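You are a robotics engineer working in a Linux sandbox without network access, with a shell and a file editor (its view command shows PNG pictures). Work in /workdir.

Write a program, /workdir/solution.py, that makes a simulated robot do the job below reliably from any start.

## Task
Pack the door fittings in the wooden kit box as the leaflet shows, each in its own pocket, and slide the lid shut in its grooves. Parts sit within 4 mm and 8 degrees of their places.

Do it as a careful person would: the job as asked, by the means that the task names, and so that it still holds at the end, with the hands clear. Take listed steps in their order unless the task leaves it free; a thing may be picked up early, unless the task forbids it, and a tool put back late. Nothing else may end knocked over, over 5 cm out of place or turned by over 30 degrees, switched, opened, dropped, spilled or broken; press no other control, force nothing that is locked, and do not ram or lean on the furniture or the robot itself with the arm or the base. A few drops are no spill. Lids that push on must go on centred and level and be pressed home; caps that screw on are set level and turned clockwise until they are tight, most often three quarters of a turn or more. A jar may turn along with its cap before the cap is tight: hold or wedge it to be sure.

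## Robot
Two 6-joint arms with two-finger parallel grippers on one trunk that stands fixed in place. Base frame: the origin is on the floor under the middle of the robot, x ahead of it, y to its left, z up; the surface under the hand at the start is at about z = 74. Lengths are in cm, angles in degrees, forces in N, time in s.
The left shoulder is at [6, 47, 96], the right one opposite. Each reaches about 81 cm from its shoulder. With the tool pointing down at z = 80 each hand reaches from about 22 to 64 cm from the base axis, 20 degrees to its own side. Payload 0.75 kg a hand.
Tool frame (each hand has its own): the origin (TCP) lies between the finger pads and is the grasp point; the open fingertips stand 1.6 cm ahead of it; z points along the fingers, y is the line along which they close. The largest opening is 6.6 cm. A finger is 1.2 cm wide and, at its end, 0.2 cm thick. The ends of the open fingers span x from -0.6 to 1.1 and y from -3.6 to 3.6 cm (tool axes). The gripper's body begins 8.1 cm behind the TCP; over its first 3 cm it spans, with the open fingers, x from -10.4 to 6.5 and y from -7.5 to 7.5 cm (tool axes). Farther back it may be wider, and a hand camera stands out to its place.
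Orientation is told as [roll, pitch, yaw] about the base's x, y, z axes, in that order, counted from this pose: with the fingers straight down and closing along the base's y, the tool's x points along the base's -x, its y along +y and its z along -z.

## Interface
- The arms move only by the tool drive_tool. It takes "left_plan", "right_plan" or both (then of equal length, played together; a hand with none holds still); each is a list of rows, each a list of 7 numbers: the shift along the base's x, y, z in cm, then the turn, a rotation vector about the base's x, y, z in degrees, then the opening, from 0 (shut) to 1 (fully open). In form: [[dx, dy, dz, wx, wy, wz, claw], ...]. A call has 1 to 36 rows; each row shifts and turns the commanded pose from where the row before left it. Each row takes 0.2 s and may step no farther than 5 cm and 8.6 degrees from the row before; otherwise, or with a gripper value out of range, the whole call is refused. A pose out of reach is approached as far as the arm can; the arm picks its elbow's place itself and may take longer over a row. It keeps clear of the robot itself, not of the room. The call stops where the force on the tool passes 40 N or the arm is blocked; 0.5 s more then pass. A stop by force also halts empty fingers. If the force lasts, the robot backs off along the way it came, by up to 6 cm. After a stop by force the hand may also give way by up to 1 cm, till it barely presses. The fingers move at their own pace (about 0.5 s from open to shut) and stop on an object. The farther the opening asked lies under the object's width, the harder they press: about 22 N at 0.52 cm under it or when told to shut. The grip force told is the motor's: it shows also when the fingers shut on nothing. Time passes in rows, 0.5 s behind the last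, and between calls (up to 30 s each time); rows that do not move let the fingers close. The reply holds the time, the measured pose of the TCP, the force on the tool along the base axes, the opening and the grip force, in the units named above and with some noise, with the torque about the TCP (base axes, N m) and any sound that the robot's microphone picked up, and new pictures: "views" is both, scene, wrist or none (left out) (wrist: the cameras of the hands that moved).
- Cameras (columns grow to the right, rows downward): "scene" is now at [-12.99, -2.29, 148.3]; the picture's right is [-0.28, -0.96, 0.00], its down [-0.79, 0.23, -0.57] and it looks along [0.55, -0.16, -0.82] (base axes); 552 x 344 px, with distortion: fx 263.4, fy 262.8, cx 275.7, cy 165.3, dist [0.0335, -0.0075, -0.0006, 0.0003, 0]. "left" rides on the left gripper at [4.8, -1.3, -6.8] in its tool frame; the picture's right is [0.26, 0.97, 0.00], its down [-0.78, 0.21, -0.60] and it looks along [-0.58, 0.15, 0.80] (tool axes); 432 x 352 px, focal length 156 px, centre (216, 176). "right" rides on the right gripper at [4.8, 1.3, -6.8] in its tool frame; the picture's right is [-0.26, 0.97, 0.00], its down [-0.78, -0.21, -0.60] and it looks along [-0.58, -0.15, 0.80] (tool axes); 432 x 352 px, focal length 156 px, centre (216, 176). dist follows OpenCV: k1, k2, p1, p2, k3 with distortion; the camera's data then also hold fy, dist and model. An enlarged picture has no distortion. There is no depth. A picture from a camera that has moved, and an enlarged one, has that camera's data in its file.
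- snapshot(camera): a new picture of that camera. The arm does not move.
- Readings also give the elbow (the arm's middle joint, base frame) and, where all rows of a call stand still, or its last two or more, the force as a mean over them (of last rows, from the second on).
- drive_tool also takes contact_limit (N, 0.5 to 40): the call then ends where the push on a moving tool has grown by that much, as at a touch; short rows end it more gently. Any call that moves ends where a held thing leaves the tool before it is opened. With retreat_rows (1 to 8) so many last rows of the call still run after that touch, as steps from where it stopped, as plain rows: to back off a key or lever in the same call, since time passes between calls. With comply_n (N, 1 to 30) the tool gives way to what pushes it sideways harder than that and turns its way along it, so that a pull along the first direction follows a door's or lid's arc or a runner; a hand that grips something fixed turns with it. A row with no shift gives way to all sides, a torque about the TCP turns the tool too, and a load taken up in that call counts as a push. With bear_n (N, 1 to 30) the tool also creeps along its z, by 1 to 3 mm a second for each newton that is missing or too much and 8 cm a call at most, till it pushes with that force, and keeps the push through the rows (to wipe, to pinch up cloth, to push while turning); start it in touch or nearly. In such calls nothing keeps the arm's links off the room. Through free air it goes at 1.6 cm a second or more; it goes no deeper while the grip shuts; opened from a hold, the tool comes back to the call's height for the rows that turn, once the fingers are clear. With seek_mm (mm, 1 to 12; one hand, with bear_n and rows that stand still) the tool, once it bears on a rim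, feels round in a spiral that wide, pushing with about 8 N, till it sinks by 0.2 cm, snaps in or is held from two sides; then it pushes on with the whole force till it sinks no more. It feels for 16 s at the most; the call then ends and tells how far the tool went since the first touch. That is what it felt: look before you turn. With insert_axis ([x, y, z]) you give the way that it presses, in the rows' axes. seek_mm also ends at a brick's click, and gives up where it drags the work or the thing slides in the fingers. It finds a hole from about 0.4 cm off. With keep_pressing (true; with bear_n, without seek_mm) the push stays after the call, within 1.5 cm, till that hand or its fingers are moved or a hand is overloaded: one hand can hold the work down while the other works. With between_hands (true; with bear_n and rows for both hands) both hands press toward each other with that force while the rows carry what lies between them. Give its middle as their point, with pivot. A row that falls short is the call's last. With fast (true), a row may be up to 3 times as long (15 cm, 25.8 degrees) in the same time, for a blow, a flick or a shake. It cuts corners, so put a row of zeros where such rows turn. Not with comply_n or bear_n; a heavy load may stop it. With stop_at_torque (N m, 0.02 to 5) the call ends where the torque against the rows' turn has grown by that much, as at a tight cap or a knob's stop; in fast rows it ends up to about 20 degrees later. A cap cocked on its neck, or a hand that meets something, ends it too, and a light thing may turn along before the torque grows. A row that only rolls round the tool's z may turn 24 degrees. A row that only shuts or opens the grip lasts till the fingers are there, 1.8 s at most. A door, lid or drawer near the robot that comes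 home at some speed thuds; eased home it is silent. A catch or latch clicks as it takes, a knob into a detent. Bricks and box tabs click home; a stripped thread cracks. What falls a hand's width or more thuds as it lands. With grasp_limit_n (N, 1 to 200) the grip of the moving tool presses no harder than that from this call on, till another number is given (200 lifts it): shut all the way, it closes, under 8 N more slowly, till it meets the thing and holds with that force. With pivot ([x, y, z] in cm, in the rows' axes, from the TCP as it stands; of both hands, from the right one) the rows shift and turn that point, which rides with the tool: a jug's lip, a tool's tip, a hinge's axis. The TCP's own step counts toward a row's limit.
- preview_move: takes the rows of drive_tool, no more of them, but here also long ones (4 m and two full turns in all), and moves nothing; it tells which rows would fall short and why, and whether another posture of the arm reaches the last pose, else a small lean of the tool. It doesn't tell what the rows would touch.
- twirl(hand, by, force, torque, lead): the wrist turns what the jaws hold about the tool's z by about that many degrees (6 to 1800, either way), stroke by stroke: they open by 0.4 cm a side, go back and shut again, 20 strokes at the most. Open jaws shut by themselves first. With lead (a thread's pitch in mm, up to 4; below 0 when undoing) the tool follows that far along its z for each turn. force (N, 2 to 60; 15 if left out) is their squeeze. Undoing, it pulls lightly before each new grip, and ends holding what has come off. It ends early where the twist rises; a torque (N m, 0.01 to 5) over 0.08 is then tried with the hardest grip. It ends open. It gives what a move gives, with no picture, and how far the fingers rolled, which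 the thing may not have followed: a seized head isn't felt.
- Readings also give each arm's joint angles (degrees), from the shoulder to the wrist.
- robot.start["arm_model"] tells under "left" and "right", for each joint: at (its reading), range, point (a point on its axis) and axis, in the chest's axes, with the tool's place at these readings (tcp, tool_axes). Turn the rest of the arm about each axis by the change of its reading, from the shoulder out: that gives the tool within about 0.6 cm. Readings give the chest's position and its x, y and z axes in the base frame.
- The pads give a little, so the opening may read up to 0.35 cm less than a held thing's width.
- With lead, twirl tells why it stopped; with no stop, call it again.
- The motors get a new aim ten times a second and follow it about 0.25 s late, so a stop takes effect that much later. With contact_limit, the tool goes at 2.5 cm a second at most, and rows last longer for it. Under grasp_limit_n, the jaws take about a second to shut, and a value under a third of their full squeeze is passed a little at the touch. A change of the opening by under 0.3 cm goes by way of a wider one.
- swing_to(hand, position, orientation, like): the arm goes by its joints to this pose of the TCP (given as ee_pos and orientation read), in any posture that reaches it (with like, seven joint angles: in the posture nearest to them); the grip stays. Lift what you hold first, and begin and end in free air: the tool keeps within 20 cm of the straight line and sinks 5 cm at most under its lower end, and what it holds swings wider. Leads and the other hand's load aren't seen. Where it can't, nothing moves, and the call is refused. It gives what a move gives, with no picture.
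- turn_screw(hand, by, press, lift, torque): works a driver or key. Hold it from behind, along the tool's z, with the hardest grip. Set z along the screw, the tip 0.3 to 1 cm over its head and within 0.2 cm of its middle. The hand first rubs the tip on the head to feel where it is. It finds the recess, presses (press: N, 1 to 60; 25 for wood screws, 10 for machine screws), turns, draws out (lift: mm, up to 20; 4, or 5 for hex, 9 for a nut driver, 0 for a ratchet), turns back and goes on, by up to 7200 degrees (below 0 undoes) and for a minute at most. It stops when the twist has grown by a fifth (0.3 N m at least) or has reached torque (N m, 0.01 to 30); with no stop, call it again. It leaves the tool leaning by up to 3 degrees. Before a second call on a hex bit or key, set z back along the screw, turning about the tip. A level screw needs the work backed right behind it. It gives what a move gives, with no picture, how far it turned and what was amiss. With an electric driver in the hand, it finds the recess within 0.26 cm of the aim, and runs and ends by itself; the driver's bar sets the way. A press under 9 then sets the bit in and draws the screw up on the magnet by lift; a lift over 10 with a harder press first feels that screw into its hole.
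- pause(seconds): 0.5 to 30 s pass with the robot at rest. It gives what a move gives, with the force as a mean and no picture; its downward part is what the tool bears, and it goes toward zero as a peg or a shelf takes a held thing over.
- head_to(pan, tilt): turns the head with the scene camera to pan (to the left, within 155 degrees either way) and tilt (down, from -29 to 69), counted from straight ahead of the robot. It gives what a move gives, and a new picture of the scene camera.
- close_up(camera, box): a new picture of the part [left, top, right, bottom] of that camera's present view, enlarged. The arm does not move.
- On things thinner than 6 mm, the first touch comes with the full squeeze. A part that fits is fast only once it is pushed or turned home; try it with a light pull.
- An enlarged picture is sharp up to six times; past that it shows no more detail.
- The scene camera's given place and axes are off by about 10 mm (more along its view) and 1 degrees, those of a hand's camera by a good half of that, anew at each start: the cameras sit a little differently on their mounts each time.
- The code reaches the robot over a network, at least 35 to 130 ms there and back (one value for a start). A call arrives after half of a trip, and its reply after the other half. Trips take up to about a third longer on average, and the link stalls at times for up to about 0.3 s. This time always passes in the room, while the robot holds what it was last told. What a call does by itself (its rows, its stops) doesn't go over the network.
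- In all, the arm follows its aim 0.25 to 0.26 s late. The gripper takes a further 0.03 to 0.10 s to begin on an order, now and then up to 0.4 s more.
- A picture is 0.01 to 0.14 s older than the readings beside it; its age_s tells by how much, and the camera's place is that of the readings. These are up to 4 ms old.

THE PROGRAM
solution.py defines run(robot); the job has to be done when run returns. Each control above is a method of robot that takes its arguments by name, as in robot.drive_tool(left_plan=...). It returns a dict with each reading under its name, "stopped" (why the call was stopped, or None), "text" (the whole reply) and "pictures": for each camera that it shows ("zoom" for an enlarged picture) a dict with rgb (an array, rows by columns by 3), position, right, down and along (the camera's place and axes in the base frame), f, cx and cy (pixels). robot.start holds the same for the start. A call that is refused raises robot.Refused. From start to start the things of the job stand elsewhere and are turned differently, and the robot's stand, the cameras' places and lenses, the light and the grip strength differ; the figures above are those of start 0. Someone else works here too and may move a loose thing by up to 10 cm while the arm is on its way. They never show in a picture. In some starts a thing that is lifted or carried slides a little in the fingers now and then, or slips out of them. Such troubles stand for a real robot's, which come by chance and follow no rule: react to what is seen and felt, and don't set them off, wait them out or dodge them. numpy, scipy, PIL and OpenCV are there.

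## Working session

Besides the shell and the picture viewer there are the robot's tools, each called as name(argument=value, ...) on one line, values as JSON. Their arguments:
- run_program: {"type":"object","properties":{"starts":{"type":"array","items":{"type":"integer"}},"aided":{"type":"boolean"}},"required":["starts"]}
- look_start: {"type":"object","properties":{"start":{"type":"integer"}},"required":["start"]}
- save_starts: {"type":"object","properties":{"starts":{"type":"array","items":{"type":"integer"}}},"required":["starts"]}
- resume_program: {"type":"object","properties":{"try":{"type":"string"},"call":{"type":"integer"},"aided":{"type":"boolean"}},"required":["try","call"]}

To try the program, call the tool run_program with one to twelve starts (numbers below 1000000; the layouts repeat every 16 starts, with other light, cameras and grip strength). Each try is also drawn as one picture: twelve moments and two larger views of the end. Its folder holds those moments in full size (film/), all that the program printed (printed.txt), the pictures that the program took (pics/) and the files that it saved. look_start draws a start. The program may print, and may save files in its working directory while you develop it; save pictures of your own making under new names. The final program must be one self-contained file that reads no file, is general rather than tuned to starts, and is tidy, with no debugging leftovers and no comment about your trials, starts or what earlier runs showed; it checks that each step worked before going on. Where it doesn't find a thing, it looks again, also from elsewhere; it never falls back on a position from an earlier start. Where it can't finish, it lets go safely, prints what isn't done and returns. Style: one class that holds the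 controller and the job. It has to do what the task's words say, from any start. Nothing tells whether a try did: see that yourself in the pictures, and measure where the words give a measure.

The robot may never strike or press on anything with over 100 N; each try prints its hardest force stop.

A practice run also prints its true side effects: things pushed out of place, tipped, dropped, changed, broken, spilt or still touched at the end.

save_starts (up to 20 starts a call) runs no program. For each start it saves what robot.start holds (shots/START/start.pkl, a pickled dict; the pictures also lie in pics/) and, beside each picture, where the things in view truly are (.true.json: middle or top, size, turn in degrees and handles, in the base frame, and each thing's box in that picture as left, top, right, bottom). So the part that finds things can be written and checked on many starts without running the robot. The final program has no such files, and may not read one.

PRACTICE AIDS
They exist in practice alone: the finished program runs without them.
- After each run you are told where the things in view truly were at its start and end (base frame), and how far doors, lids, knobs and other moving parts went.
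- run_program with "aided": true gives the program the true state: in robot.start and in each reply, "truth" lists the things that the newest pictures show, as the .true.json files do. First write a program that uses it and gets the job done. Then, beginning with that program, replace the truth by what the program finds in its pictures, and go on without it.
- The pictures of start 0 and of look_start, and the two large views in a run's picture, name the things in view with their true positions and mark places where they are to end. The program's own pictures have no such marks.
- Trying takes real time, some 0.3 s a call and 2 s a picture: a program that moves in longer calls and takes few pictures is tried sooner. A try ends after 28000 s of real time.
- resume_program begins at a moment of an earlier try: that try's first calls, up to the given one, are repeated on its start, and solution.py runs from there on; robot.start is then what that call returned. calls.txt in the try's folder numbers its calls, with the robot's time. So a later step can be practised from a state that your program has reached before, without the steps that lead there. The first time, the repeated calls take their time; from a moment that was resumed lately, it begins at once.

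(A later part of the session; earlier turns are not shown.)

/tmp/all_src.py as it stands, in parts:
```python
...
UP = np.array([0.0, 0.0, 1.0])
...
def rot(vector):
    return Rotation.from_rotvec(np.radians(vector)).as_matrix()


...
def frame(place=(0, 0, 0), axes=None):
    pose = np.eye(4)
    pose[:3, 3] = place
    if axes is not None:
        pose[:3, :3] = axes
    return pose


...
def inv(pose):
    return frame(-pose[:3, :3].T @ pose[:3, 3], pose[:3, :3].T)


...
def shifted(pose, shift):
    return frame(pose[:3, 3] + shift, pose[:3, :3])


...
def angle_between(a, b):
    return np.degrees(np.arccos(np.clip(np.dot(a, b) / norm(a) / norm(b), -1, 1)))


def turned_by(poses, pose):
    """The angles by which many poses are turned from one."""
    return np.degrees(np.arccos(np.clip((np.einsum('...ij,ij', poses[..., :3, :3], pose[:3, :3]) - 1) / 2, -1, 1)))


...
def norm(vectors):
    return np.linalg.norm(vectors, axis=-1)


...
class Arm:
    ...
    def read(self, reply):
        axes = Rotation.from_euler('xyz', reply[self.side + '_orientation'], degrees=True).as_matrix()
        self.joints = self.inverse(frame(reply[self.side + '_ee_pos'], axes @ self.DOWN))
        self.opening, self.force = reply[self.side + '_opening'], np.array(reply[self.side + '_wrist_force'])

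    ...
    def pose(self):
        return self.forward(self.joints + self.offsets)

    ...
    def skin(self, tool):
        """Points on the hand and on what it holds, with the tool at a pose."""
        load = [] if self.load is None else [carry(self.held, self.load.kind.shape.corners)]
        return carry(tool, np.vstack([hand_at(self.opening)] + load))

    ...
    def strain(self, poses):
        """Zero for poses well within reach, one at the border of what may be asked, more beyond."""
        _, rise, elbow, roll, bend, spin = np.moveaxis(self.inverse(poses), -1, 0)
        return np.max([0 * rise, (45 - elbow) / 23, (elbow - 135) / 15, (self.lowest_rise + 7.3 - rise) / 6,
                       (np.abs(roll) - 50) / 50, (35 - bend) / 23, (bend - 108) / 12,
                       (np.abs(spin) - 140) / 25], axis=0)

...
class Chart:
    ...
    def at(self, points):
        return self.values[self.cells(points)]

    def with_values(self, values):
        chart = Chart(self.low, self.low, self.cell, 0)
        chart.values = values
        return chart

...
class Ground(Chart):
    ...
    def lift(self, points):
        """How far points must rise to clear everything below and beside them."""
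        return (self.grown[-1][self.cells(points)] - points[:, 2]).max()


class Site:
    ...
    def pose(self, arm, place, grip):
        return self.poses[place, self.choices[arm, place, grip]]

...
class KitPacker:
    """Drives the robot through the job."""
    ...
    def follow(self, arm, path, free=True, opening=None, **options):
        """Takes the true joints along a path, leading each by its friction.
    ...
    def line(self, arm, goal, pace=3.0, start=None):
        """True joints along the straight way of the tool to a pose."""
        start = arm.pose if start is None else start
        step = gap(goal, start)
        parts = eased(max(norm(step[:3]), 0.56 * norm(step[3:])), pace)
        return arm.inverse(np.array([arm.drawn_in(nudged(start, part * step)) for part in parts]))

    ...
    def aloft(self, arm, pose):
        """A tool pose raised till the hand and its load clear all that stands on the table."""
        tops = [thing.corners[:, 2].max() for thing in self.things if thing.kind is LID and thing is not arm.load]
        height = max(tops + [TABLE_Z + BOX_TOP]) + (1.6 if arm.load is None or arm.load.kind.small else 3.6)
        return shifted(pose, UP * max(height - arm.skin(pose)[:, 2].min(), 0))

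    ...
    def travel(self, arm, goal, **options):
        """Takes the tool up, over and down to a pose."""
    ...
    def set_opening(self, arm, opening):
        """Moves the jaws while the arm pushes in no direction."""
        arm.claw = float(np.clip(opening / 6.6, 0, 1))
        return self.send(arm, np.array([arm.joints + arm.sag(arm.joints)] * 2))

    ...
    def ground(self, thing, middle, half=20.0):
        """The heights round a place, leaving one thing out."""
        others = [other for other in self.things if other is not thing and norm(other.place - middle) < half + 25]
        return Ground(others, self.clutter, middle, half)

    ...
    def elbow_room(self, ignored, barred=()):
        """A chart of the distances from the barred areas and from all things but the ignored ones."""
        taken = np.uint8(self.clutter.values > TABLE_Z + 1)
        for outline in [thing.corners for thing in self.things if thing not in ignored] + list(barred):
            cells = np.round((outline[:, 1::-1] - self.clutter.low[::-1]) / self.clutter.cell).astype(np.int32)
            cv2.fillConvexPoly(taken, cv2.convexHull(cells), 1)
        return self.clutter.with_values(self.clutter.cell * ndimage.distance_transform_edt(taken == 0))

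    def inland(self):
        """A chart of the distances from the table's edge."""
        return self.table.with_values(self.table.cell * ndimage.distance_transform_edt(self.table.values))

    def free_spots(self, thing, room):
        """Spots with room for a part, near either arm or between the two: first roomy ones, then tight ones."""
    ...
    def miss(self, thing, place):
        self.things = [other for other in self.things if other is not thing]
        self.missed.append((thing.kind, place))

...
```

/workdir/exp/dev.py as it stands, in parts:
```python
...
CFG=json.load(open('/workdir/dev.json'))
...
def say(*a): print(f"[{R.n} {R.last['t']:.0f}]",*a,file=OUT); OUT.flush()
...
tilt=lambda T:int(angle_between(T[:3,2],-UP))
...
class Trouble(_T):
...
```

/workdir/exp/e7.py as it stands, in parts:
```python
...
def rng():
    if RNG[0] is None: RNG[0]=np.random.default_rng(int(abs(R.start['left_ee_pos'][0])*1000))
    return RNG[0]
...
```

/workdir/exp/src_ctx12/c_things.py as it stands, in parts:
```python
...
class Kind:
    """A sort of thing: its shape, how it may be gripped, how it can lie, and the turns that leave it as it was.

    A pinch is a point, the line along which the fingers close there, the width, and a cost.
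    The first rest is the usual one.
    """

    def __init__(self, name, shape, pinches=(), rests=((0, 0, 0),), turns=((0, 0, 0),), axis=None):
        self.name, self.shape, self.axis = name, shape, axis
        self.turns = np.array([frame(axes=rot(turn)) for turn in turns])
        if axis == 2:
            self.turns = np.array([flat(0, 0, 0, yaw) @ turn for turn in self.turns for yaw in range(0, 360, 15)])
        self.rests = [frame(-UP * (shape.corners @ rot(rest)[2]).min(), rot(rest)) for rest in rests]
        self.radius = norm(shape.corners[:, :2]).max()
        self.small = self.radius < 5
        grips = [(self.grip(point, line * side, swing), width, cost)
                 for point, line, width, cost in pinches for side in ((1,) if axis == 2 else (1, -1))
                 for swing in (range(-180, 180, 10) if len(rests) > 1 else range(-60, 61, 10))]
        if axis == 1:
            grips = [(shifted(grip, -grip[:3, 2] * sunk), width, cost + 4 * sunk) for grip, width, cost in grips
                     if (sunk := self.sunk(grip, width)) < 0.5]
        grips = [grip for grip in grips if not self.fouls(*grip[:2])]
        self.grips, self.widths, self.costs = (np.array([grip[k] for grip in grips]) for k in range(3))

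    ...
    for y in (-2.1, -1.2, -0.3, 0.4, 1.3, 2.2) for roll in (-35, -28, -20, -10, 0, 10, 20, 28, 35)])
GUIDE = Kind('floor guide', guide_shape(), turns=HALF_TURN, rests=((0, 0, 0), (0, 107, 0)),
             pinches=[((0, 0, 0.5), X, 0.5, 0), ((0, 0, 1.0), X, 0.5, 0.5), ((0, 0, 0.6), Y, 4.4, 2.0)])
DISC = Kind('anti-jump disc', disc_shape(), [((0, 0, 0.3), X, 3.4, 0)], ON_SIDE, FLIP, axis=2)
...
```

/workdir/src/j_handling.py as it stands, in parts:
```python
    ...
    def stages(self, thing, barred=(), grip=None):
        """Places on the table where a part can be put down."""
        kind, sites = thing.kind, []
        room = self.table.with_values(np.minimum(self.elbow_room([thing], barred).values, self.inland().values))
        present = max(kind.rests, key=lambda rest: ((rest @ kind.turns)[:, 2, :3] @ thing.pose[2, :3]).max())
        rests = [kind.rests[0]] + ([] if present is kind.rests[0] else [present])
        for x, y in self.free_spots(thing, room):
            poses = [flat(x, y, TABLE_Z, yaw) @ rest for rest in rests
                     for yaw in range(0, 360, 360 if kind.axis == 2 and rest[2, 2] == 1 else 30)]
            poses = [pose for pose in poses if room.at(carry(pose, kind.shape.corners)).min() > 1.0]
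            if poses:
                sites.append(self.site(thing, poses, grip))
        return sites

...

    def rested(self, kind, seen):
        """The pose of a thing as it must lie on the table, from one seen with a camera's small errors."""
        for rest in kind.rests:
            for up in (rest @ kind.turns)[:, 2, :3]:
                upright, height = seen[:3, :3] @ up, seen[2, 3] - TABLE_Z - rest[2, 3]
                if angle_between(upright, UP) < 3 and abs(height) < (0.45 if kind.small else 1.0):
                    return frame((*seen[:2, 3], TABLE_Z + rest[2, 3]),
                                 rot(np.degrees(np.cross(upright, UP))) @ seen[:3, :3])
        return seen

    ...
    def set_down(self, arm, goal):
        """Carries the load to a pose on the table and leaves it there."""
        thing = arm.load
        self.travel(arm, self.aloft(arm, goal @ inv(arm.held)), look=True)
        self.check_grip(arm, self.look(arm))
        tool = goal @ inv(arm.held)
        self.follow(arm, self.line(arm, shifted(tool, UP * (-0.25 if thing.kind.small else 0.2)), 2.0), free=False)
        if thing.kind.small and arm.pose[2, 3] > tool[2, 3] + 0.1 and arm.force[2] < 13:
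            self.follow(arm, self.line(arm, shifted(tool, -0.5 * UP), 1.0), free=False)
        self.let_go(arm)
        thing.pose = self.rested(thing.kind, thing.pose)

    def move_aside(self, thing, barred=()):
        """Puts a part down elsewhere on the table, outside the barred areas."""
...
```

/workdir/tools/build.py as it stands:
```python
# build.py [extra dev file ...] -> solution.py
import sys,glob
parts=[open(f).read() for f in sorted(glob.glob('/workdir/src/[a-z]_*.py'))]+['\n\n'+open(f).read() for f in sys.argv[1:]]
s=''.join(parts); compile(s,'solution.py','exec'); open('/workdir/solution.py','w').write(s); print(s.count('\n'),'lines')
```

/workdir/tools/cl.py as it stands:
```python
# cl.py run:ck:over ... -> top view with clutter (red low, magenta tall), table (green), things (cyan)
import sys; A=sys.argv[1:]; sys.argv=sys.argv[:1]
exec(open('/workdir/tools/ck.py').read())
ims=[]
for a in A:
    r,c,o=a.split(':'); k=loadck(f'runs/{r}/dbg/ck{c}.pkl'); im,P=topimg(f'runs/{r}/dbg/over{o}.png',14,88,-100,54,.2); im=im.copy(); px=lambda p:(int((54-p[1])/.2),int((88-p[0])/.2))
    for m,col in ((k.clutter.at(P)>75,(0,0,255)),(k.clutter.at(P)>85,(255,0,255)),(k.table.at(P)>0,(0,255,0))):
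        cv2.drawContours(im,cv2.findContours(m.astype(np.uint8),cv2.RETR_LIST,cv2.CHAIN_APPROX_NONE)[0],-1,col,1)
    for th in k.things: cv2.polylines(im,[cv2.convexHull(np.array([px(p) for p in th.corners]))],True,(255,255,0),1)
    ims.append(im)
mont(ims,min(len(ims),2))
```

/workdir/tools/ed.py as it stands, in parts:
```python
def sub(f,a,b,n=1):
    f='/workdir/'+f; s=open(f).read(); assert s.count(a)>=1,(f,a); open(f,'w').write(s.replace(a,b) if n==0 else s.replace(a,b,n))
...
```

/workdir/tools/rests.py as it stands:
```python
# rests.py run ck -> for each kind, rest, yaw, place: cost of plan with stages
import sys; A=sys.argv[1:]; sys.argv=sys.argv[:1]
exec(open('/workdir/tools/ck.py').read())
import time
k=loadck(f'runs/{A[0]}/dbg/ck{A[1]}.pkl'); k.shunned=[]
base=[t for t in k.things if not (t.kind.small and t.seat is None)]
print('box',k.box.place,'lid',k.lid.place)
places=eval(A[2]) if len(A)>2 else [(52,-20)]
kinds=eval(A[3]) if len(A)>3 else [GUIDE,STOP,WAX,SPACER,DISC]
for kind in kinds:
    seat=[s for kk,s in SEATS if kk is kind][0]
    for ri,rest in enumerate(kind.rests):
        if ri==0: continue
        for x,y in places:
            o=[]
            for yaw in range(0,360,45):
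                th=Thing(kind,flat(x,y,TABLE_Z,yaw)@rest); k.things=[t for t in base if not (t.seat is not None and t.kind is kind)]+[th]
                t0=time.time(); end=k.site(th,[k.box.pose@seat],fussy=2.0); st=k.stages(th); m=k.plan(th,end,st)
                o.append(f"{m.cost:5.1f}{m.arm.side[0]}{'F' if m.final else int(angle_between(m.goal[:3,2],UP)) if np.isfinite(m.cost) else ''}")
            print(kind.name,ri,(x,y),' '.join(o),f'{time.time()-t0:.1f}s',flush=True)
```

```bash
cd /workdir && grep -n -E "TROUBLE|STOP|grip |set_down|drag|CK " runs/039_start124/out.txt | sed -n 1,90p | cut -c1-190; ls runs/039_start124/dbg/over*.png | head -20
```

```text
38:[34 115] CK 34 room
42:[38 153]   grip floor guide at [ 37.52 -47.23  75.7 ] right cost 0.1 tilt 1 final True op 2.2->0.52 held-plan [ 0.11  0.    0.13  0.   -0.06  0.  ]
43:[39 155]   STOP stopped in row 9 (right hand): the held thing left the tool; the commanded pose is now the measured one
44:[39 155] TROUBLE stopped in row 9 (right hand): the held thing left the tool; the commanded pose is now the measured one in ['g', 'set_down', 'travel', 'follow']
51:[48 172] CK 48 room
55:[52 197]   grip floor guide at [ 34.43 -46.83  74.77] right cost 2.3 tilt 3 final True op 6.1->4.32 held-plan [-0.05  0.   -0.05  0.   -0.02  0.  ]
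58:[58 208]   set_down [ 47.12 -33.62  74.77] 90
62:[61 217]   grip lid at [ 37.21 -10.91  74.  ] right cost 0.6 tilt 9 final True op 3.3->1.54 held-plan [ 0.12  0.   -0.03  0.    0.59  0.  ]
64:[65 228]   set_down [ 30.  -49.5  74. ] -78
67:[68 236]   grip box at [ 59.76 -12.07  74.  ] right cost 0.5 tilt 10 final True op 2.6->0.87 held-plan [-0.28  0.   -0.    0.    0.01  0.  ]
71:[78 254] CK 78 pack
76:[83 267]   grip coach screw at [43.12 14.77 74.59] left cost 5.8 tilt 19 final True op 1.9->0.81 held-plan [ 0.1   0.    0.17  0.    0.14 -0.  ]
104:[115 332] TROUBLE the coach screw does not find its pocket in ['pack', 'insert', 'insert', 'insert']
107:[123 350]   set_down [66.88 20.38 74.59] 180
112:[131 357] CK 131 pack
117:[136 373]   grip coach screw at [39.14 23.24 74.59] left cost 6.5 tilt 21 final True op 1.9->0.81 held-plan [ 0.26  0.    0.23 -0.    0.68 -0.  ]
135:[149 398] CK 149 pack
140:[153 408]   grip coach screw at [46.54 27.51 74.59] left cost 1.1 tilt 7 final True op 2.5->0.81 held-plan [ 0.26  0.    0.06  0.   -0.15  0.  ]
166:[175 449]   grip coach screw at [33.14 -0.56 76.33] left cost 0.5 tilt 4 final True op 2.5->0.81 held-plan [-0.01  0.    0.04  0.    0.22  0.  ]
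184:[188 469] CK 188 pack
190:[194 487]   grip coach screw at [66.93 20.26 74.59] left cost 13.9 tilt 27 final False op 1.9->0.78 held-plan [-0.22  0.    0.12  0.   -0.44  0.  ]
193:[201 504]   set_down [41.62 19.88 74.59] -60
198:[205 513]   grip coach screw at [41.92 19.92 74.59] left cost 0.8 tilt 2 final True op 2.5->0.81 held-plan [ 0.19  0.    0.1   0.   -0.04  0.  ]
216:[218 534] CK 218 pack
217:[218 534] TROUBLE there is no way to grip the coach screw in ['persist', 'pack', 'pack', 'take']
221:[222 544] TROUBLE there is no way to touch the coach screw in ['g', 'drag', 'g', 'plan_drag']
227:[231 556] CK 231 pack
228:[231 556] TROUBLE there is no way to grip the coach screw in ['persist', 'pack', 'pack', 'take']
232:[235 569] TROUBLE there is no way to touch the coach screw in ['g', 'drag', 'g', 'plan_drag']
238:[244 581] CK 244 pack
239:[244 581] TROUBLE there is no way to grip the coach screw in ['persist', 'pack', 'pack', 'take']
243:[248 594] TROUBLE there is no way to touch the coach screw in ['g', 'drag', 'g', 'plan_drag']
249:[257 607] CK 257 pack
254:[259 619] TROUBLE the coach screw is not where it was in ['pack', 'take', 'examine', 'sight']
260:[268 631] CK 268 pack
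265:[270 645] TROUBLE the coach screw is not where it was in ['pack', 'take', 'examine', 'sight']
271:[279 660] CK 279 pack
272:[279 660] TROUBLE there is no way to grip the coach screw in ['pack', 'pack', 'move_aside', 'take']
277:[283 674] TROUBLE the coach screw is not where it was in ['g', 'free_up', 'examine', 'sight']
283:[292 685] CK 292 pack
284:[292 685] TROUBLE there is no way to grip the floor guide in ['persist', 'pack', 'pack', 'take']
291:[302 707] CK 302 pack
292:[302 707] TROUBLE there is no way to grip the floor guide in ['persist', 'pack', 'pack', 'take']
294:[306 720]   plan_drag [ 47.69 -33.32  76.73] tilt 0 way [-3.9  -2.25  0.  ] [0. 0. 0.]
296:[310 732]   drag floor guide [ 47.36 -33.43  74.77]
303:[317 743] CK 317 pack
304:[317 743] TROUBLE there is no way to grip the floor guide in ['persist', 'pack', 'pack', 'take']
312:[327 779] CK 327 pack
313:[327 779] TROUBLE there is no way to grip the floor guide in ['persist', 'pack', 'pack', 'take']
319:[335 802]   grip wax pot at [ 41.35 -40.98  76.3 ] right cost 0.1 tilt 0 final True op 4.8->2.93 held-plan [-0.06  0.    0.02  0.   -0.04  0.  ]
322:[341 812]   set_down [ 54.12 -49.88  76.3 ] 105
328:[347 820] CK 347 pack
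329:[347 820] TROUBLE there is no way to grip the floor guide in ['persist', 'pack', 'pack', 'take']
331:[351 833]   plan_drag [ 45.01 -34.89  76.73] tilt 0 way [-3.9  -2.25  0.  ] [0. 0. 0.]
333:[355 846]   drag floor guide [ 44.68 -35.    74.77]
340:[362 858] CK 362 pack
341:[362 858] TROUBLE there is no way to grip the floor guide in ['persist', 'pack', 'pack', 'take']
348:[372 893] CK 372 pack
351:[376 909]   grip anti-jump disc at [ 49.41 -43.1   74.91] right cost 0.4 tilt 0 final True op 5.1->3.25 held-plan [ 0.13  0.   -0.1   0.    0.03  0.  ]
372:[396 939] CK 396 pack
375:[400 947]   grip anti-jump disc at [ 31.66 -31.5   74.91] right cost 0.6 tilt 10 final True op 5.1->3.22 held-plan [ 0.09  0.   -0.01  0.    0.23  0.  ]
390:[413 963] CK 413 pack
394:[417 972]   grip track stop at [ 55.97 -35.17  75.8 ] right cost 0.4 tilt 0 final True op 4.1->2.35 held-plan [ 0.21  0.   -0.1   0.    0.04  0.  ]
415:[436 998] CK 436 pack
419:[440 1010]   grip track stop at [ 63.7  -41.15  75.8 ] right cost 0.8 tilt 10 final True op 4.1->2.38 held-plan [ 0.11  0.   -0.08  0.    0.37  0.  ]
438:[459 1038] CK 459 pack
441:[463 1047]   grip wax pot at [ 54.4  -49.91  76.3 ] right cost 1.3 tilt 0 final True op 4.8->2.96 held-plan [-0.05  0.    0.01  0.    0.02  0.  ]
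461:[479 1069] CK 479 pack
464:[483 1078]   grip wall spacer at [31.35  9.55 75.91] right cost 5.1 tilt 19 final True op 4.3->2.49 held-plan [ 0.01  0.   -0.09  0.   -0.01  0.  ]
480:[496 1095] CK 496 pack
483:[502 1116]   grip wall spacer at [35.74 15.93 75.91] left cost 2.9 tilt 19 final True op 4.3->2.49 held-plan [ 0.14  0.   -0.05  0.    0.04  0.  ]
498:[516 1134] CK 516 pack
502:[520 1144]   grip wall spacer at [47.86 22.43 75.91] left cost 5.2 tilt 29 final True op 4.3->2.49 held-plan [0.09 0.   0.07 0.   0.01 0.  ]
517:[533 1161] CK 533 pack
520:[537 1171]   grip wall spacer at [41.73  8.37 75.91] left cost 9.1 tilt 39 final True op 4.3->2.49 held-plan [-0.09  0.    0.02  0.    0.01  0.  ]
565:[556 1199] CK 556 pack
566:[556 1199] TROUBLE there is no way to grip the coach screw in ['persist', 'pack', 'pack', 'take']
570:[560 1211] TROUBLE there is no way to touch the coach screw in ['g', 'drag', 'g', 'plan_drag']
576:[569 1224] CK 569 pack
581:[571 1237] TROUBLE the coach screw is not where it was in ['pack', 'take', 'examine', 'sight']
587:[580 1249] CK 580 pack
592:[582 1263] TROUBLE the coach screw is not where it was in ['pack', 'take', 'examine', 'sight']
598:[591 1274] CK 591 pack
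600:[601 1314] TROUBLE no further coach screw is to be found in ['persist', 'pack', 'pack', 'next_part']
605:[609 1323] CK 609 pack
606:[609 1323] TROUBLE there is no way to grip the coach screw in ['persist', 'pack', 'pack', 'take']
610:[613 1337]   plan_drag [66.04 10.23 76.29] tilt 43 way [-3.9  -2.25  0.  ] [0. 0. 0.]
612:[618 1351]   drag coach screw [67.82 11.92 74.59]
619:[625 1362] CK 625 pack
624:[628 1378] TROUBLE the fingers do not get round the coach screw in ['pack', 'take', 'g', 'grip']
runs/039_start124/dbg/over131.png
runs/039_start124/dbg/over231.png
runs/039_start124/dbg/over244.png
runs/039_start124/dbg/over257.png
runs/039_start124/dbg/over268.png
runs/039_start124/dbg/over279.png
runs/039_start124/dbg/over292.png
runs/039_start124/dbg/over302.png
runs/039_start124/dbg/over317.png
runs/039_start124/dbg/over327.png
runs/039_start124/dbg/over34.png
runs/039_start124/dbg/over347.png
runs/039_start124/dbg/over362.png
runs/039_start124/dbg/over372.png
runs/039_start124/dbg/over48.png
runs/039_start124/dbg/over569.png
runs/039_start124/dbg/over580.png
runs/039_start124/dbg/over591.png
runs/039_start124/dbg/over609.png
runs/039_start124/dbg/over625.png
```

```bash
cd /workdir && python3 tools/cl.py 039_start124:218:131 039_start124:609:609
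```

```text
(no output)
```

View /tmp/a.png

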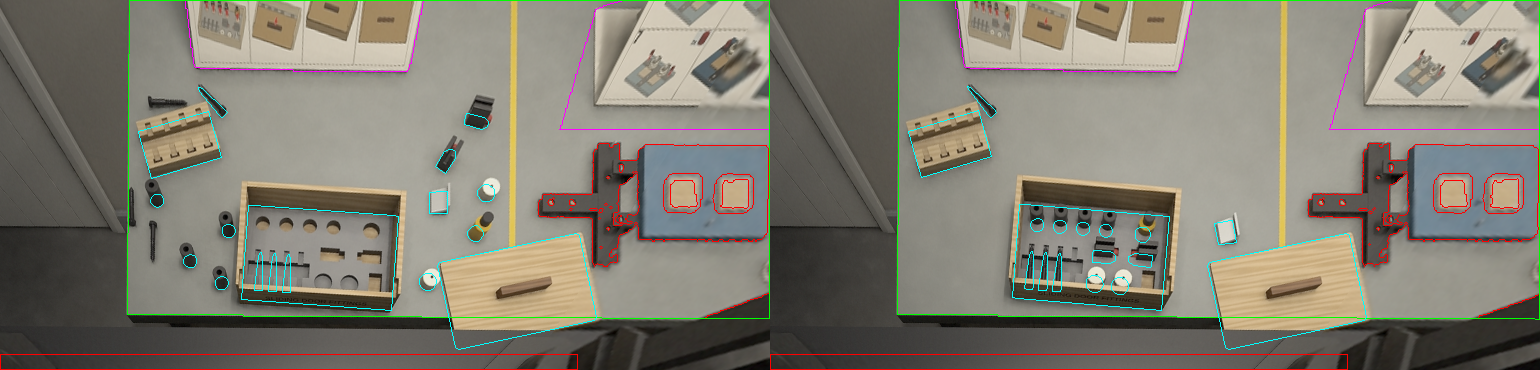

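```bash
cd /workdir && sed -n 216,222p runs/039_start124/out.txt | cut -c1-200; sed -n 605,640p runs/039_start124/out.txt | grep -v "fit " | cut -c1-200;  grep -n -E "^\[(609|61[0-9]|62[0-9]|63[0-9]|6[4-9][0-9]|7[0-4][0-9]) " runs/039_start124/out.txt | grep -E "TROUBLE|drag|grip |STOP|settle|set_down" | cut -c1-200; sed -n 1,179p src/e_arm.py
```

```text
[218 534] CK 218 pack
[218 534] TROUBLE there is no way to grip the coach screw in ['persist', 'pack', 'pack', 'take']
[221 544]     fit 221_549_rest 0.74 80 [ 0.14  0.03 -0.09 -0.05  0.21  0.25]
[222 544]     fit 222_550_screw 0.63 77 [ 0.16  0.13 -0.48 -0.26  0.31 -1.68]
[222 544]     fit 222_551_screw 0.46 57 [-0.04  0.33 -0.21 -0.06  0.06  4.19]
[222 544] TROUBLE there is no way to touch the coach screw in ['g', 'drag', 'g', 'plan_drag']
[225 550]   search coach screw lacking 0
[609 1323] CK 609 pack
[609 1323] TROUBLE there is no way to grip the coach screw in ['persist', 'pack', 'pack', 'take']
[613 1337]   plan_drag [66.04 10.23 76.29] tilt 43 way [-3.9  -2.25  0.  ] [0. 0. 0.]
[616 1346]   settle miss(tool) [-0.04  0.05 -0.  ] [-0.16  0.05 -0.13]
[618 1351]   drag coach screw [67.82 11.92 74.59]
[618 1351]   free_up coach screw [67.82 11.92 74.59]
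[619 1356]   search coach screw lacking 0
[625 1362]   search box lacking 0
[625 1362]   search lid lacking 0
[625 1362] stock lid:0.1 box:0.4 guide:0.2 screw:0.7 lacking []
[625 1362]   recover 
[625 1362] CK 625 pack
[628 1378]   settle miss(tool) [0.33 0.81 0.83] [ 0.68  0.9  -0.02]
[628 1378] TROUBLE the fingers do not get round the coach screw in ['pack', 'take', 'g', 'grip']
[631 1386]   search coach screw lacking 0
[637 1392]   search box lacking 0
[637 1392]   search lid lacking 0
[637 1392] stock lid:0.1 box:0.4 guide:0.2 screw:0.6 lacking []
[637 1392]   recover 
[637 1392] CK 637 pack
[641 1408]   settle miss(tool) [-0.02 -0.29  0.16] [0.17 0.45 0.26]
[642 1409]   grip coach screw at [64.05  9.97 74.59] left cost 20.7 tilt 29 final False op 1.6->0.81 held-plan [-0.05  0.    0.11 -0.   -0.25  0.  ]
[648 1422]   set_down [43.38 21.88 74.59] 90
606:[609 1323] TROUBLE there is no way to grip the coach screw in ['persist', 'pack', 'pack', 'take']
610:[613 1337]   plan_drag [66.04 10.23 76.29] tilt 43 way [-3.9  -2.25  0.  ] [0. 0. 0.]
611:[616 1346]   settle miss(tool) [-0.04  0.05 -0.  ] [-0.16  0.05 -0.13]
612:[618 1351]   drag coach screw [67.82 11.92 74.59]
623:[628 1378]   settle miss(tool) [0.33 0.81 0.83] [ 0.68  0.9  -0.02]
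624:[628 1378] TROUBLE the fingers do not get round the coach screw in ['pack', 'take', 'g', 'grip']
634:[641 1408]   settle miss(tool) [-0.02 -0.29  0.16] [0.17 0.45 0.26]
635:[642 1409]   grip coach screw at [64.05  9.97 74.59] left cost 20.7 tilt 29 final False op 1.6->0.81 held-plan [-0.05  0.    0.11 -0.   -0.25  0.  ]
638:[648 1422]   set_down [43.38 21.88 74.59] 90
641:[653 1431]   settle miss(tool) [-0.    0.09  0.1 ] [0.1  0.   0.31]
642:[654 1432]   grip coach screw at [43.39 21.84 74.59] left cost 2.5 tilt 10 final True op 1.9->0.81 held-plan [ 0.37  0.   -0.06 -0.    0.19 -0.  ]
665:[672 1468] TROUBLE there is no way to grip the floor guide in ['persist', 'pack', 'pack', 'take']
667:[677 1485]   plan_drag [ 41.75 -36.86  76.73] tilt 0 way [-2.17 -1.25  0.  ] [0. 0. 0.]
668:[679 1492]   settle miss(tool) [0.   0.02 0.1 ] [-0.02  0.11 -0.13]
669:[681 1496]   drag floor guide [ 41.42 -36.95  74.77]
677:[688 1508] TROUBLE there is no way to grip the floor guide in ['persist', 'pack', 'pack', 'take']
685:[698 1537] TROUBLE there is no way to grip the floor guide in ['persist', 'pack', 'pack', 'take']
687:[702 1549]   plan_drag [ 40.17 -37.82  76.73] tilt 0 way [ 0.  -2.5  0. ] [0. 0. 0.]
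688:[704 1556]   settle miss(tool) [-0.   -0.04  0.02] [-0.02 -0.3  -0.13]
689:[706 1560]   drag floor guide [ 39.83 -37.91  74.77]
697:[713 1572] TROUBLE there is no way to grip the floor guide in ['persist', 'pack', 'pack', 'take']
705:[723 1598] TROUBLE there is no way to grip the floor guide in ['persist', 'pack', 'pack', 'take']
707:[727 1610]   plan_drag [ 40.38 -40.2   76.73] tilt 0 way [ 0.  -2.5  0. ] [0. 0. 0.]
708:[729 1616]   settle miss(tool) [ 0.02  0.1  -0.06] [-0.07 -0.1  -0.07]
709:[731 1621]   drag floor guide [ 40.04 -40.27  74.77]
717:[738 1633] TROUBLE there is no way to grip the floor guide in ['persist', 'pack', 'pack', 'take']
725:[748 1661] TROUBLE there is no way to grip the floor guide in ['persist', 'pack', 'pack', 'take']


# ---------------------------------------------------------------- arms

STILL = np.array([0.025, 0.05, 0.07, 0.1, 0.08, 0.15])


def spins(axis, angles):
    """Turns about one of the three axes, for an array of angles."""
    cos, sin = np.cos(np.radians(angles)), np.sin(np.radians(angles))
    i, j = (axis + 1) % 3, (axis + 2) % 3
    turns = np.zeros(np.shape(angles) + (3, 3))
    turns[..., axis, axis] = 1
    turns[..., i, i], turns[..., i, j], turns[..., j, i], turns[..., j, j] = cos, -sin, sin, cos
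    return turns


class Arm:
    """The geometry of an arm, its state, and what has been learned of its errors.

    Its joints are the bearing, the rise of the upper arm, the bend of the elbow, and the roll,
    bend and roll of the wrist. The true joints are the read ones plus offsets. A joint moves only
    when its aim leads it by sag plus or minus play, which is how the friction shows.
    """
    TOOL = np.array([[0.0, 0, 1], [0, 1, 0], [-1, 0, 0]])
    DOWN = np.diag([-1.0, 1, -1])

    def __init__(self, side, start):
        model = start['arm_model'][side]
        points = np.array(model['point'])
        self.side, self.sign = side, 1 if side == 'left' else -1
        self.shoulder = points[1] + start['chest position']
        self.upper, self.fore = norm(points[3] - points[1]), norm(points[5] - points[3])
        self.hand = norm(model['tcp'] - points[5])
        self.offsets = np.zeros(6)
        self.read(start)
        self.lowest_rise = self.joints[1] - (model['range'][1][1] - model['at'][1])
        self.aim, self.claw = self.joints + self.sag(self.joints), 1.0
        self.load, self.held, self.width = None, None, None
        self.told_mount = inv(self.pose) @ told_pose(start['pictures'][side])
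        self.mount = self.told_mount

    def read(self, reply):
        axes = Rotation.from_euler('xyz', reply[self.side + '_orientation'], degrees=True).as_matrix()
        self.joints = self.inverse(frame(reply[self.side + '_ee_pos'], axes @ self.DOWN))
        self.opening, self.force = reply[self.side + '_opening'], np.array(reply[self.side + '_wrist_force'])

    @property
    def pose(self):
        return self.forward(self.joints + self.offsets)

    @property
    def camera(self):
        return self.pose @ self.mount

    def skin(self, tool):
        """Points on the hand and on what it holds, with the tool at a pose."""
        load = [] if self.load is None else [carry(self.held, self.load.kind.shape.corners)]
        return carry(tool, np.vstack([hand_at(self.opening)] + load))

    def shapes(self):
        """Rough shapes and poses of the fingers, the hand and the forearm, to tell what they hide."""
        bearing, rise, elbow = (self.joints + self.offsets)[:3]
        fore = frame(carry(self.pose, -self.hand * UP), spins(2, bearing) @ spins(1, elbow - rise))
        return [(fingers_shape(self.opening), self.pose), (HAND_BULK, self.pose), (FOREARM_BULK, fore)]

    def forward(self, joints):
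        bearing, rise, elbow, roll, bend, spin = np.moveaxis(joints, -1, 0)
        upper, fore = spins(2, bearing) @ spins(1, -rise), spins(2, bearing) @ spins(1, elbow - rise)
        hand = fore @ spins(0, roll) @ spins(1, bend) @ spins(0, spin)
        poses = np.tile(np.eye(4), np.shape(bearing) + (1, 1))
        poses[..., :3, :3] = hand @ self.TOOL
        poses[..., :3, 3] = (self.shoulder + self.upper * upper[..., 0] + self.fore * fore[..., 0]
                             + self.hand * hand[..., 0])
        return poses

    def inverse(self, poses):
        """The joints for tool poses; a pose out of reach gives a straight elbow."""
        wrist = poses[..., :3, 3] - self.hand * poses[..., :3, 2] - self.shoulder
        bearing = np.degrees(np.arctan2(wrist[..., 1], wrist[..., 0]))
        elbow = np.arccos(np.clip((norm(wrist) ** 2 - self.upper ** 2 - self.fore ** 2)
                                  / (2 * self.upper * self.fore), -1, 1))
        rise = np.degrees(np.arctan2(wrist[..., 2], norm(wrist[..., :2]))
                          + np.arctan2(self.fore * np.sin(elbow), self.upper + self.fore * np.cos(elbow)))
        fore = spins(2, bearing) @ spins(1, np.degrees(elbow) - rise)
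        hand = np.swapaxes(fore, -1, -2) @ poses[..., :3, :3] @ self.TOOL.T
        rest = np.degrees([elbow, np.arctan2(hand[..., 1, 0], -hand[..., 2, 0]),
                           np.arccos(np.clip(hand[..., 0, 0], -1, 1)),
                           np.arctan2(hand[..., 0, 1], hand[..., 0, 2])])
        return np.stack([bearing, rise, *rest], -1)

    def strain(self, poses):
        """Zero for poses well within reach, one at the border of what may be asked, more beyond."""
        _, rise, elbow, roll, bend, spin = np.moveaxis(self.inverse(poses), -1, 0)
        return np.max([0 * rise, (45 - elbow) / 23, (elbow - 135) / 15, (self.lowest_rise + 7.3 - rise) / 6,
                       (np.abs(roll) - 50) / 50, (35 - bend) / 23, (bend - 108) / 12,
                       (np.abs(spin) - 140) / 25], axis=0)

    def drawn_in(self, pose, stretch=0.982):
        """The pose drawn towards the shoulder, till the arm needs no more than a part of its length."""
        wrist = pose[:3, 3] - self.hand * pose[:3, 2] - self.shoulder
        reach = np.sqrt((stretch * (self.upper + self.fore)) ** 2 - wrist[2] ** 2)
        return shifted(pose, unit(wrist * [1, 1, 0]) * min(reach - norm(wrist[:2]), 0))

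    @staticmethod
    def sag(joints):
        upper, fore = np.cos(np.radians([joints[1], joints[1] - joints[2]]))
        return np.array([0, 1.1 * upper + 0.45 * fore, -0.45 * fore, 0, 0, 0])

    @staticmethod
    def play(joints):
        return np.array([0.11, 0.85 + 0.35 * np.cos(np.radians(joints[1])), 0.42, 0.16, 0.18, 0.15])

    def reckon_aim(self, ways):
        """Infers the aim, which drifts, from where the free joints rest after being pushed the given ways."""
        middle, play = self.joints + self.sag(self.joints), self.play(self.joints)
        self.aim = np.where(ways, middle + ways * play, np.clip(self.aim, middle - play, middle + play))


def tool_axes(yaw, lean=0.0):
    """The tool pointing down, turned by yaw; a lean above zero tips the hand towards its camera."""
    return rot((0, 0, yaw)) @ rot((0, -lean, 0)) @ Arm.DOWN


class Calibration:
    """Finds the joint offsets and camera mounts of both arms from their sights of things on the table."""
    PRIOR = np.array([1.2, 1.2, 1.2, 2.0, 2.0, 2.0, 0.6, 0.6, 0.6, 0.7, 0.7, 0.7])
    NOISE = np.array([0.03, 0.03, 0.04, 0.12, 0.12, 0.12])
    FINGER_NOISE = np.array([0.05, 0.04, 0.07, 0.35, 0.35, 0.15])

    def __init__(self, arms, things):
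        self.arms, self.things = arms, things
        self.errors = np.zeros((len(arms), 12))
        self.marks = np.array([(*thing.place[:2], yaw_of(thing.pose)) for thing in things])
        self.sights, self.mount_sights = [], []
        self.apply()

    def sights_of(self, thing):
        return sum(self.things[sight[1]] is thing for sight in self.sights)

    def add(self, arm, thing, fit):
        doubt = 4 * np.linalg.inv(fit.information + 1e-3 * np.eye(6))
        lever = np.eye(6)
        lever[:3, 3:] = np.radians(np.cross(np.eye(3), arm.pose[:3, 3] - fit.pose[:3, 3])).T
        doubt = lever @ doubt @ lever.T + np.diag(self.NOISE ** 2)
        self.sights.append((self.arms.index(arm), self.things.index(thing), arm.joints, inv(fit.pose) @ arm.camera,
                            np.linalg.inv(np.linalg.cholesky(doubt))))

    def add_fingers(self, arm, fit):
        self.mount_sights.append((arm, inv(fit.pose) @ arm.camera, np.diag(1 / self.FINGER_NOISE)))

    def misses(self, values):
        errors, marks = values[:self.errors.size].reshape(self.errors.shape), values[self.errors.size:].reshape(-1, 3)
        which, mark, joints, cameras, weights = (np.array(column) for column in zip(*self.sights))
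        places = np.array([flat(x, y, TABLE_Z, yaw) for x, y, yaw in marks])
        misses = [(errors / self.PRIOR).ravel(), (marks - self.marks).ravel() / 20]
        for index, arm in enumerate(self.arms):
            mount, own = nudged(arm.told_mount, errors[index, 6:]), which == index
            misses += [weight @ gap(seen, mount) for other, seen, weight in self.mount_sights if other is arm]
            if own.any():
                seen = places[mark[own]] @ cameras[own] @ inv(mount)
                reckoned = arm.forward(joints[own] + errors[index, :6])
                turn = Rotation.from_matrix(seen[:, :3, :3] @ reckoned[:, :3, :3].transpose(0, 2, 1))
                steps = np.c_[seen[:, :3, 3] - reckoned[:, :3, 3], np.degrees(turn.as_rotvec())]
                misses.append(np.einsum('nij,nj->ni', weights[own], steps).ravel())
        return np.concatenate(misses)

    def solve(self):
        start = np.r_[self.errors.ravel(), self.marks.ravel()]
        rough = least_squares(self.misses, start, loss='soft_l1', f_scale=2.5, max_nfev=15)
        self.errors = rough.x[:self.errors.size].reshape(self.errors.shape)
        self.marks = rough.x[self.errors.size:].reshape(-1, 3)
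        self.apply()

    def apply(self):
        for arm, errors in zip(self.arms, self.errors):
            arm.offsets, arm.mount = errors[:6], nudged(arm.told_mount, errors[6:])
        for thing, (x, y, yaw) in zip(self.things, self.marks):
            thing.pose = flat(x, y, TABLE_Z, yaw)
```

```bash
cd /workdir && cp -r src exp/src_ctx13 && cat > /tmp/e.py <<'E'
exec(open('/workdir/tools/ed.py').read())
sub('src/j_handling.py','''    def rested(self, kind, seen):
        """The pose of a thing as it must lie on the table, from one seen with a camera's small errors."""''','''    @staticmethod
    def rested(kind, seen, leeway=3):
        """The pose in which a thing must lie on the table, from one that is a little off in height and tilt."""''')
sub('src/j_handling.py','''if angle_between(upright, UP) < 3 and abs(height) < (0.45 if kind.small else 1.0):''','''if angle_between(upright, UP) < leeway and height < (0.45 if kind.small else 1.0):''')
sub('src/j_handling.py','''thing.pose = self.rested(thing.kind, thing.pose)

    def move_aside''','''thing.pose = self.rested(thing.kind, thing.pose, 25 if thing.kind.small else 3)

    def move_aside''')
sub('src/j_handling.py','''        present = max(kind.rests, key=lambda rest: ((rest @ kind.turns)[:, 2, :3] @ thing.pose[2, :3]).max())
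        rests = [kind.rests[0]] + ([] if present is kind.rests[0] else [present])
''','''        present = max(kind.rests, key=lambda rest: ((rest @ kind.turns)[:, 2, :3] @ thing.pose[2, :3]).max())
        rests = kind.rests[:1] if present is kind.rests[0] else kind.rests + kind.tilts
''')
sub('src/c_things.py','''    The first rest is the usual one.
    """

    def __init__(self, name, shape, pinches=(), rests=((0, 0, 0),), turns=((0, 0, 0),), axis=None):''','''    The first rest is the usual one; a thing that is let go at one of its tilts falls into it.
    """

    def __init__(self, name, shape, pinches=(), rests=((0, 0, 0),), turns=((0, 0, 0),), axis=None, tilts=()):''')
sub('src/c_things.py','''        self.rests = [frame(-UP * (shape.corners @ rot(rest)[2]).min(), rot(rest)) for rest in rests]
''','''        self.rests, self.tilts = ([frame(-UP * (shape.corners @ rot(turn)[2]).min(), rot(turn)) for turn in group]
                                  for group in (rests, tilts))
''')
sub('src/c_things.py','''rests=((0, 0, 0), (0, 107, 0)),
''','''rests=((0, 0, 0), (0, 107, 0)), tilts=((0, 20, 0),),
''')
E
python3 /tmp/e.py && python3 tools/build.py exp/dev.py exp/e7.py && timeout 550 python3 tools/rests.py 039_start124 292 "[(52,-20)]"
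```

```text
2642 lines
box [36.46 -9.97 74.  ] lid [ 29.75 -49.46  74.  ]
floor guide 1 (52, -20)  29.2r106  29.4r106  29.3r106  29.3r106  29.2r106  30.0r106  19.8r19  20.9r19 0.8s
track stop 1 (52, -20)  13.0rF  18.4r0  21.6r89  21.9r89  21.7r89  21.7r89  21.8r89  22.5r89 0.8s
track stop 2 (52, -20)  21.6r89  21.6r89  21.7r89  22.3r89  12.9rF  19.0r0  21.5r89  21.8r89 0.7s
track stop 3 (52, -20)  17.0r0  23.1r89  14.8r0  15.8r0  22.3r89  22.6r89  22.4r89  22.4r89 0.8s
track stop 4 (52, -20)  28.1r89  30.1r89  35.4r180  35.6r180  28.0r89  30.7r89  29.5r89  32.0r89 0.8s
wax pot 1 (52, -20)  11.1rF  12.2rF  18.3r89  18.5r89  17.9r89  18.1r89  17.5r0  18.6r89 1.6s
wax pot 2 (52, -20)  25.3r89  25.3r89  25.3r89  25.3r89  25.3r89  25.3r89  25.3r89  25.3r89 2.1s
wall spacer 1 (52, -20)  13.3rF  14.6rF  20.4r89  20.7r89  13.3rF  14.6rF  20.4r89  20.7r89 1.2s
anti-jump disc 1 (52, -20)  11.3rF  12.4rF  18.8r89  17.1rF  11.3rF  12.4rF  18.8r89  17.1rF 1.4s
```

```bash
cd /workdir && cat >> exp/e7.py <<'E'
TOP=list(CFG.get('topple',[]))
_ins3=KitPacker.insert
def insert(s,arm,seat,goal):
    th=arm.load; key=th.kind.name.split()[-1]
    if key in TOP and rng().random()<CFG.get('p',1):
        TOP.remove(key); r=rng()
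        room=s.table.with_values(np.minimum(s.elbow_room([th]).values,s.inland().values))
        spot=min(s.free_spots(th,room),key=lambda p:abs(norm(p-arm.shoulder[:2])-48)/3-room.at(p))
        ax=Y if key=='guide' or r.random()<.5 else X
        C=[frame((*spot,78),rot((0,0,yaw))@rot(ax*a))@inv(arm.held) for yaw in range(0,360,30) for a in (52,-52)]
        tool=min(C,key=lambda T:arm.strain(T)+turned_by(T,arm.pose)/300)
        s.travel(arm,s.aloft(arm,tool)); low=shifted(tool,UP*(s.ground(th,tool[:3,3]).lift(arm.skin(tool))+1.5))
        s.follow(arm,s.line(arm,low)); say('TOPPLE',th.kind.name,(arm.pose@arm.held)[:3,3])
        s.set_opening(arm,6); arm.load=None; s.miss(th,arm.pose[:3,3]); raise Trouble('toppled on purpose')
    return _ins3(s,arm,seat,goal)
KitPacker.insert=insert
E
echo '{"ck": "/workdir/runs/039_start124/dbg/ck218.pkl"}' > dev.json; python3 tools/build.py exp/dev.py exp/e7.py
```

```text
2658 lines
```

resume_program(try="039_start124", call=218, aided=true)

```text
start 124: the program ran to its end; ended at 1227 s after 345 calls; force stops 0; side effects: none; picture: runs/040_start124/film.png
truly, at the start (base frame, cm): wooden kit box middle [59.5, -11.7, 77.4], turned -83.0 degrees; sliding lid middle [36.9, -10.7, 75.2], turned -91.0 degrees; wall spacer middle [35.2, 16.1, 75.9], turned 121.0 degrees; wall spacer middle [30.9, 9.8, 75.9], turned 144.0 degrees; wall spacer middle [47.3, 22.8, 75.9], turned 111.0 degrees; wall spacer middle [41.3, 8.7, 75.9], turned 110.0 degrees; coach screw middle [38.6, 23.6, 74.6], turned 89.0 degrees; coach screw middle [42.6, 15.1, 74.6], turned 70.0 degrees; coach screw middle [67.3, 12.3, 74.6], turned -48.0 degrees; coach screw middle [46.0, 27.8, 74.6], turned -88.0 degrees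; track stop middle [55.8, -34.9, 75.8], turned -31.0 degrees; track stop middle [63.6, -40.8, 75.8], turned -102.0 degrees; anti-jump disc middle [49.3, -42.9, 74.9], turned 127.0 degrees; anti-jump disc middle [31.5, -31.3, 74.9], turned -99.0 degrees; floor guide middle [37.5, -47.1, 75.7], turned 168.0 degrees; wax pot middle [41.3, -40.8, 76.3], turned 0.0 degrees
truly, at the end (base frame, cm): wooden kit box middle [48.3, -7.5, 77.4], turned -91.0 degrees; sliding lid middle [47.9, -7.4, 80.8], turned -91.0 degrees; wall spacer middle [53.9, -5.6, 76.5], turned 41.0 degrees; wall spacer middle [53.7, -10.2, 76.5], turned 29.0 degrees; track stop middle [48.3, -17.4, 76.4], turned 89.0 degrees; track stop middle [48.4, -10.2, 76.4], turned -92.0 degrees; anti-jump disc middle [43.0, -8.5, 76.1], turned 170.0 degrees; anti-jump disc middle [42.8, -13.7, 76.1], turned -93.0 degrees; floor guide middle [42.8, -18.6, 76.3], turned -91.0 degrees; wax pot middle [53.4, -17.6, 76.9], turned -85.0 degrees
Setback: there is no way to grip the coach screw
Setback: the floor guide is not where it was
Setback: stopped in row 10 (right hand): the held thing left the tool; the commanded pose is now the measured one
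```

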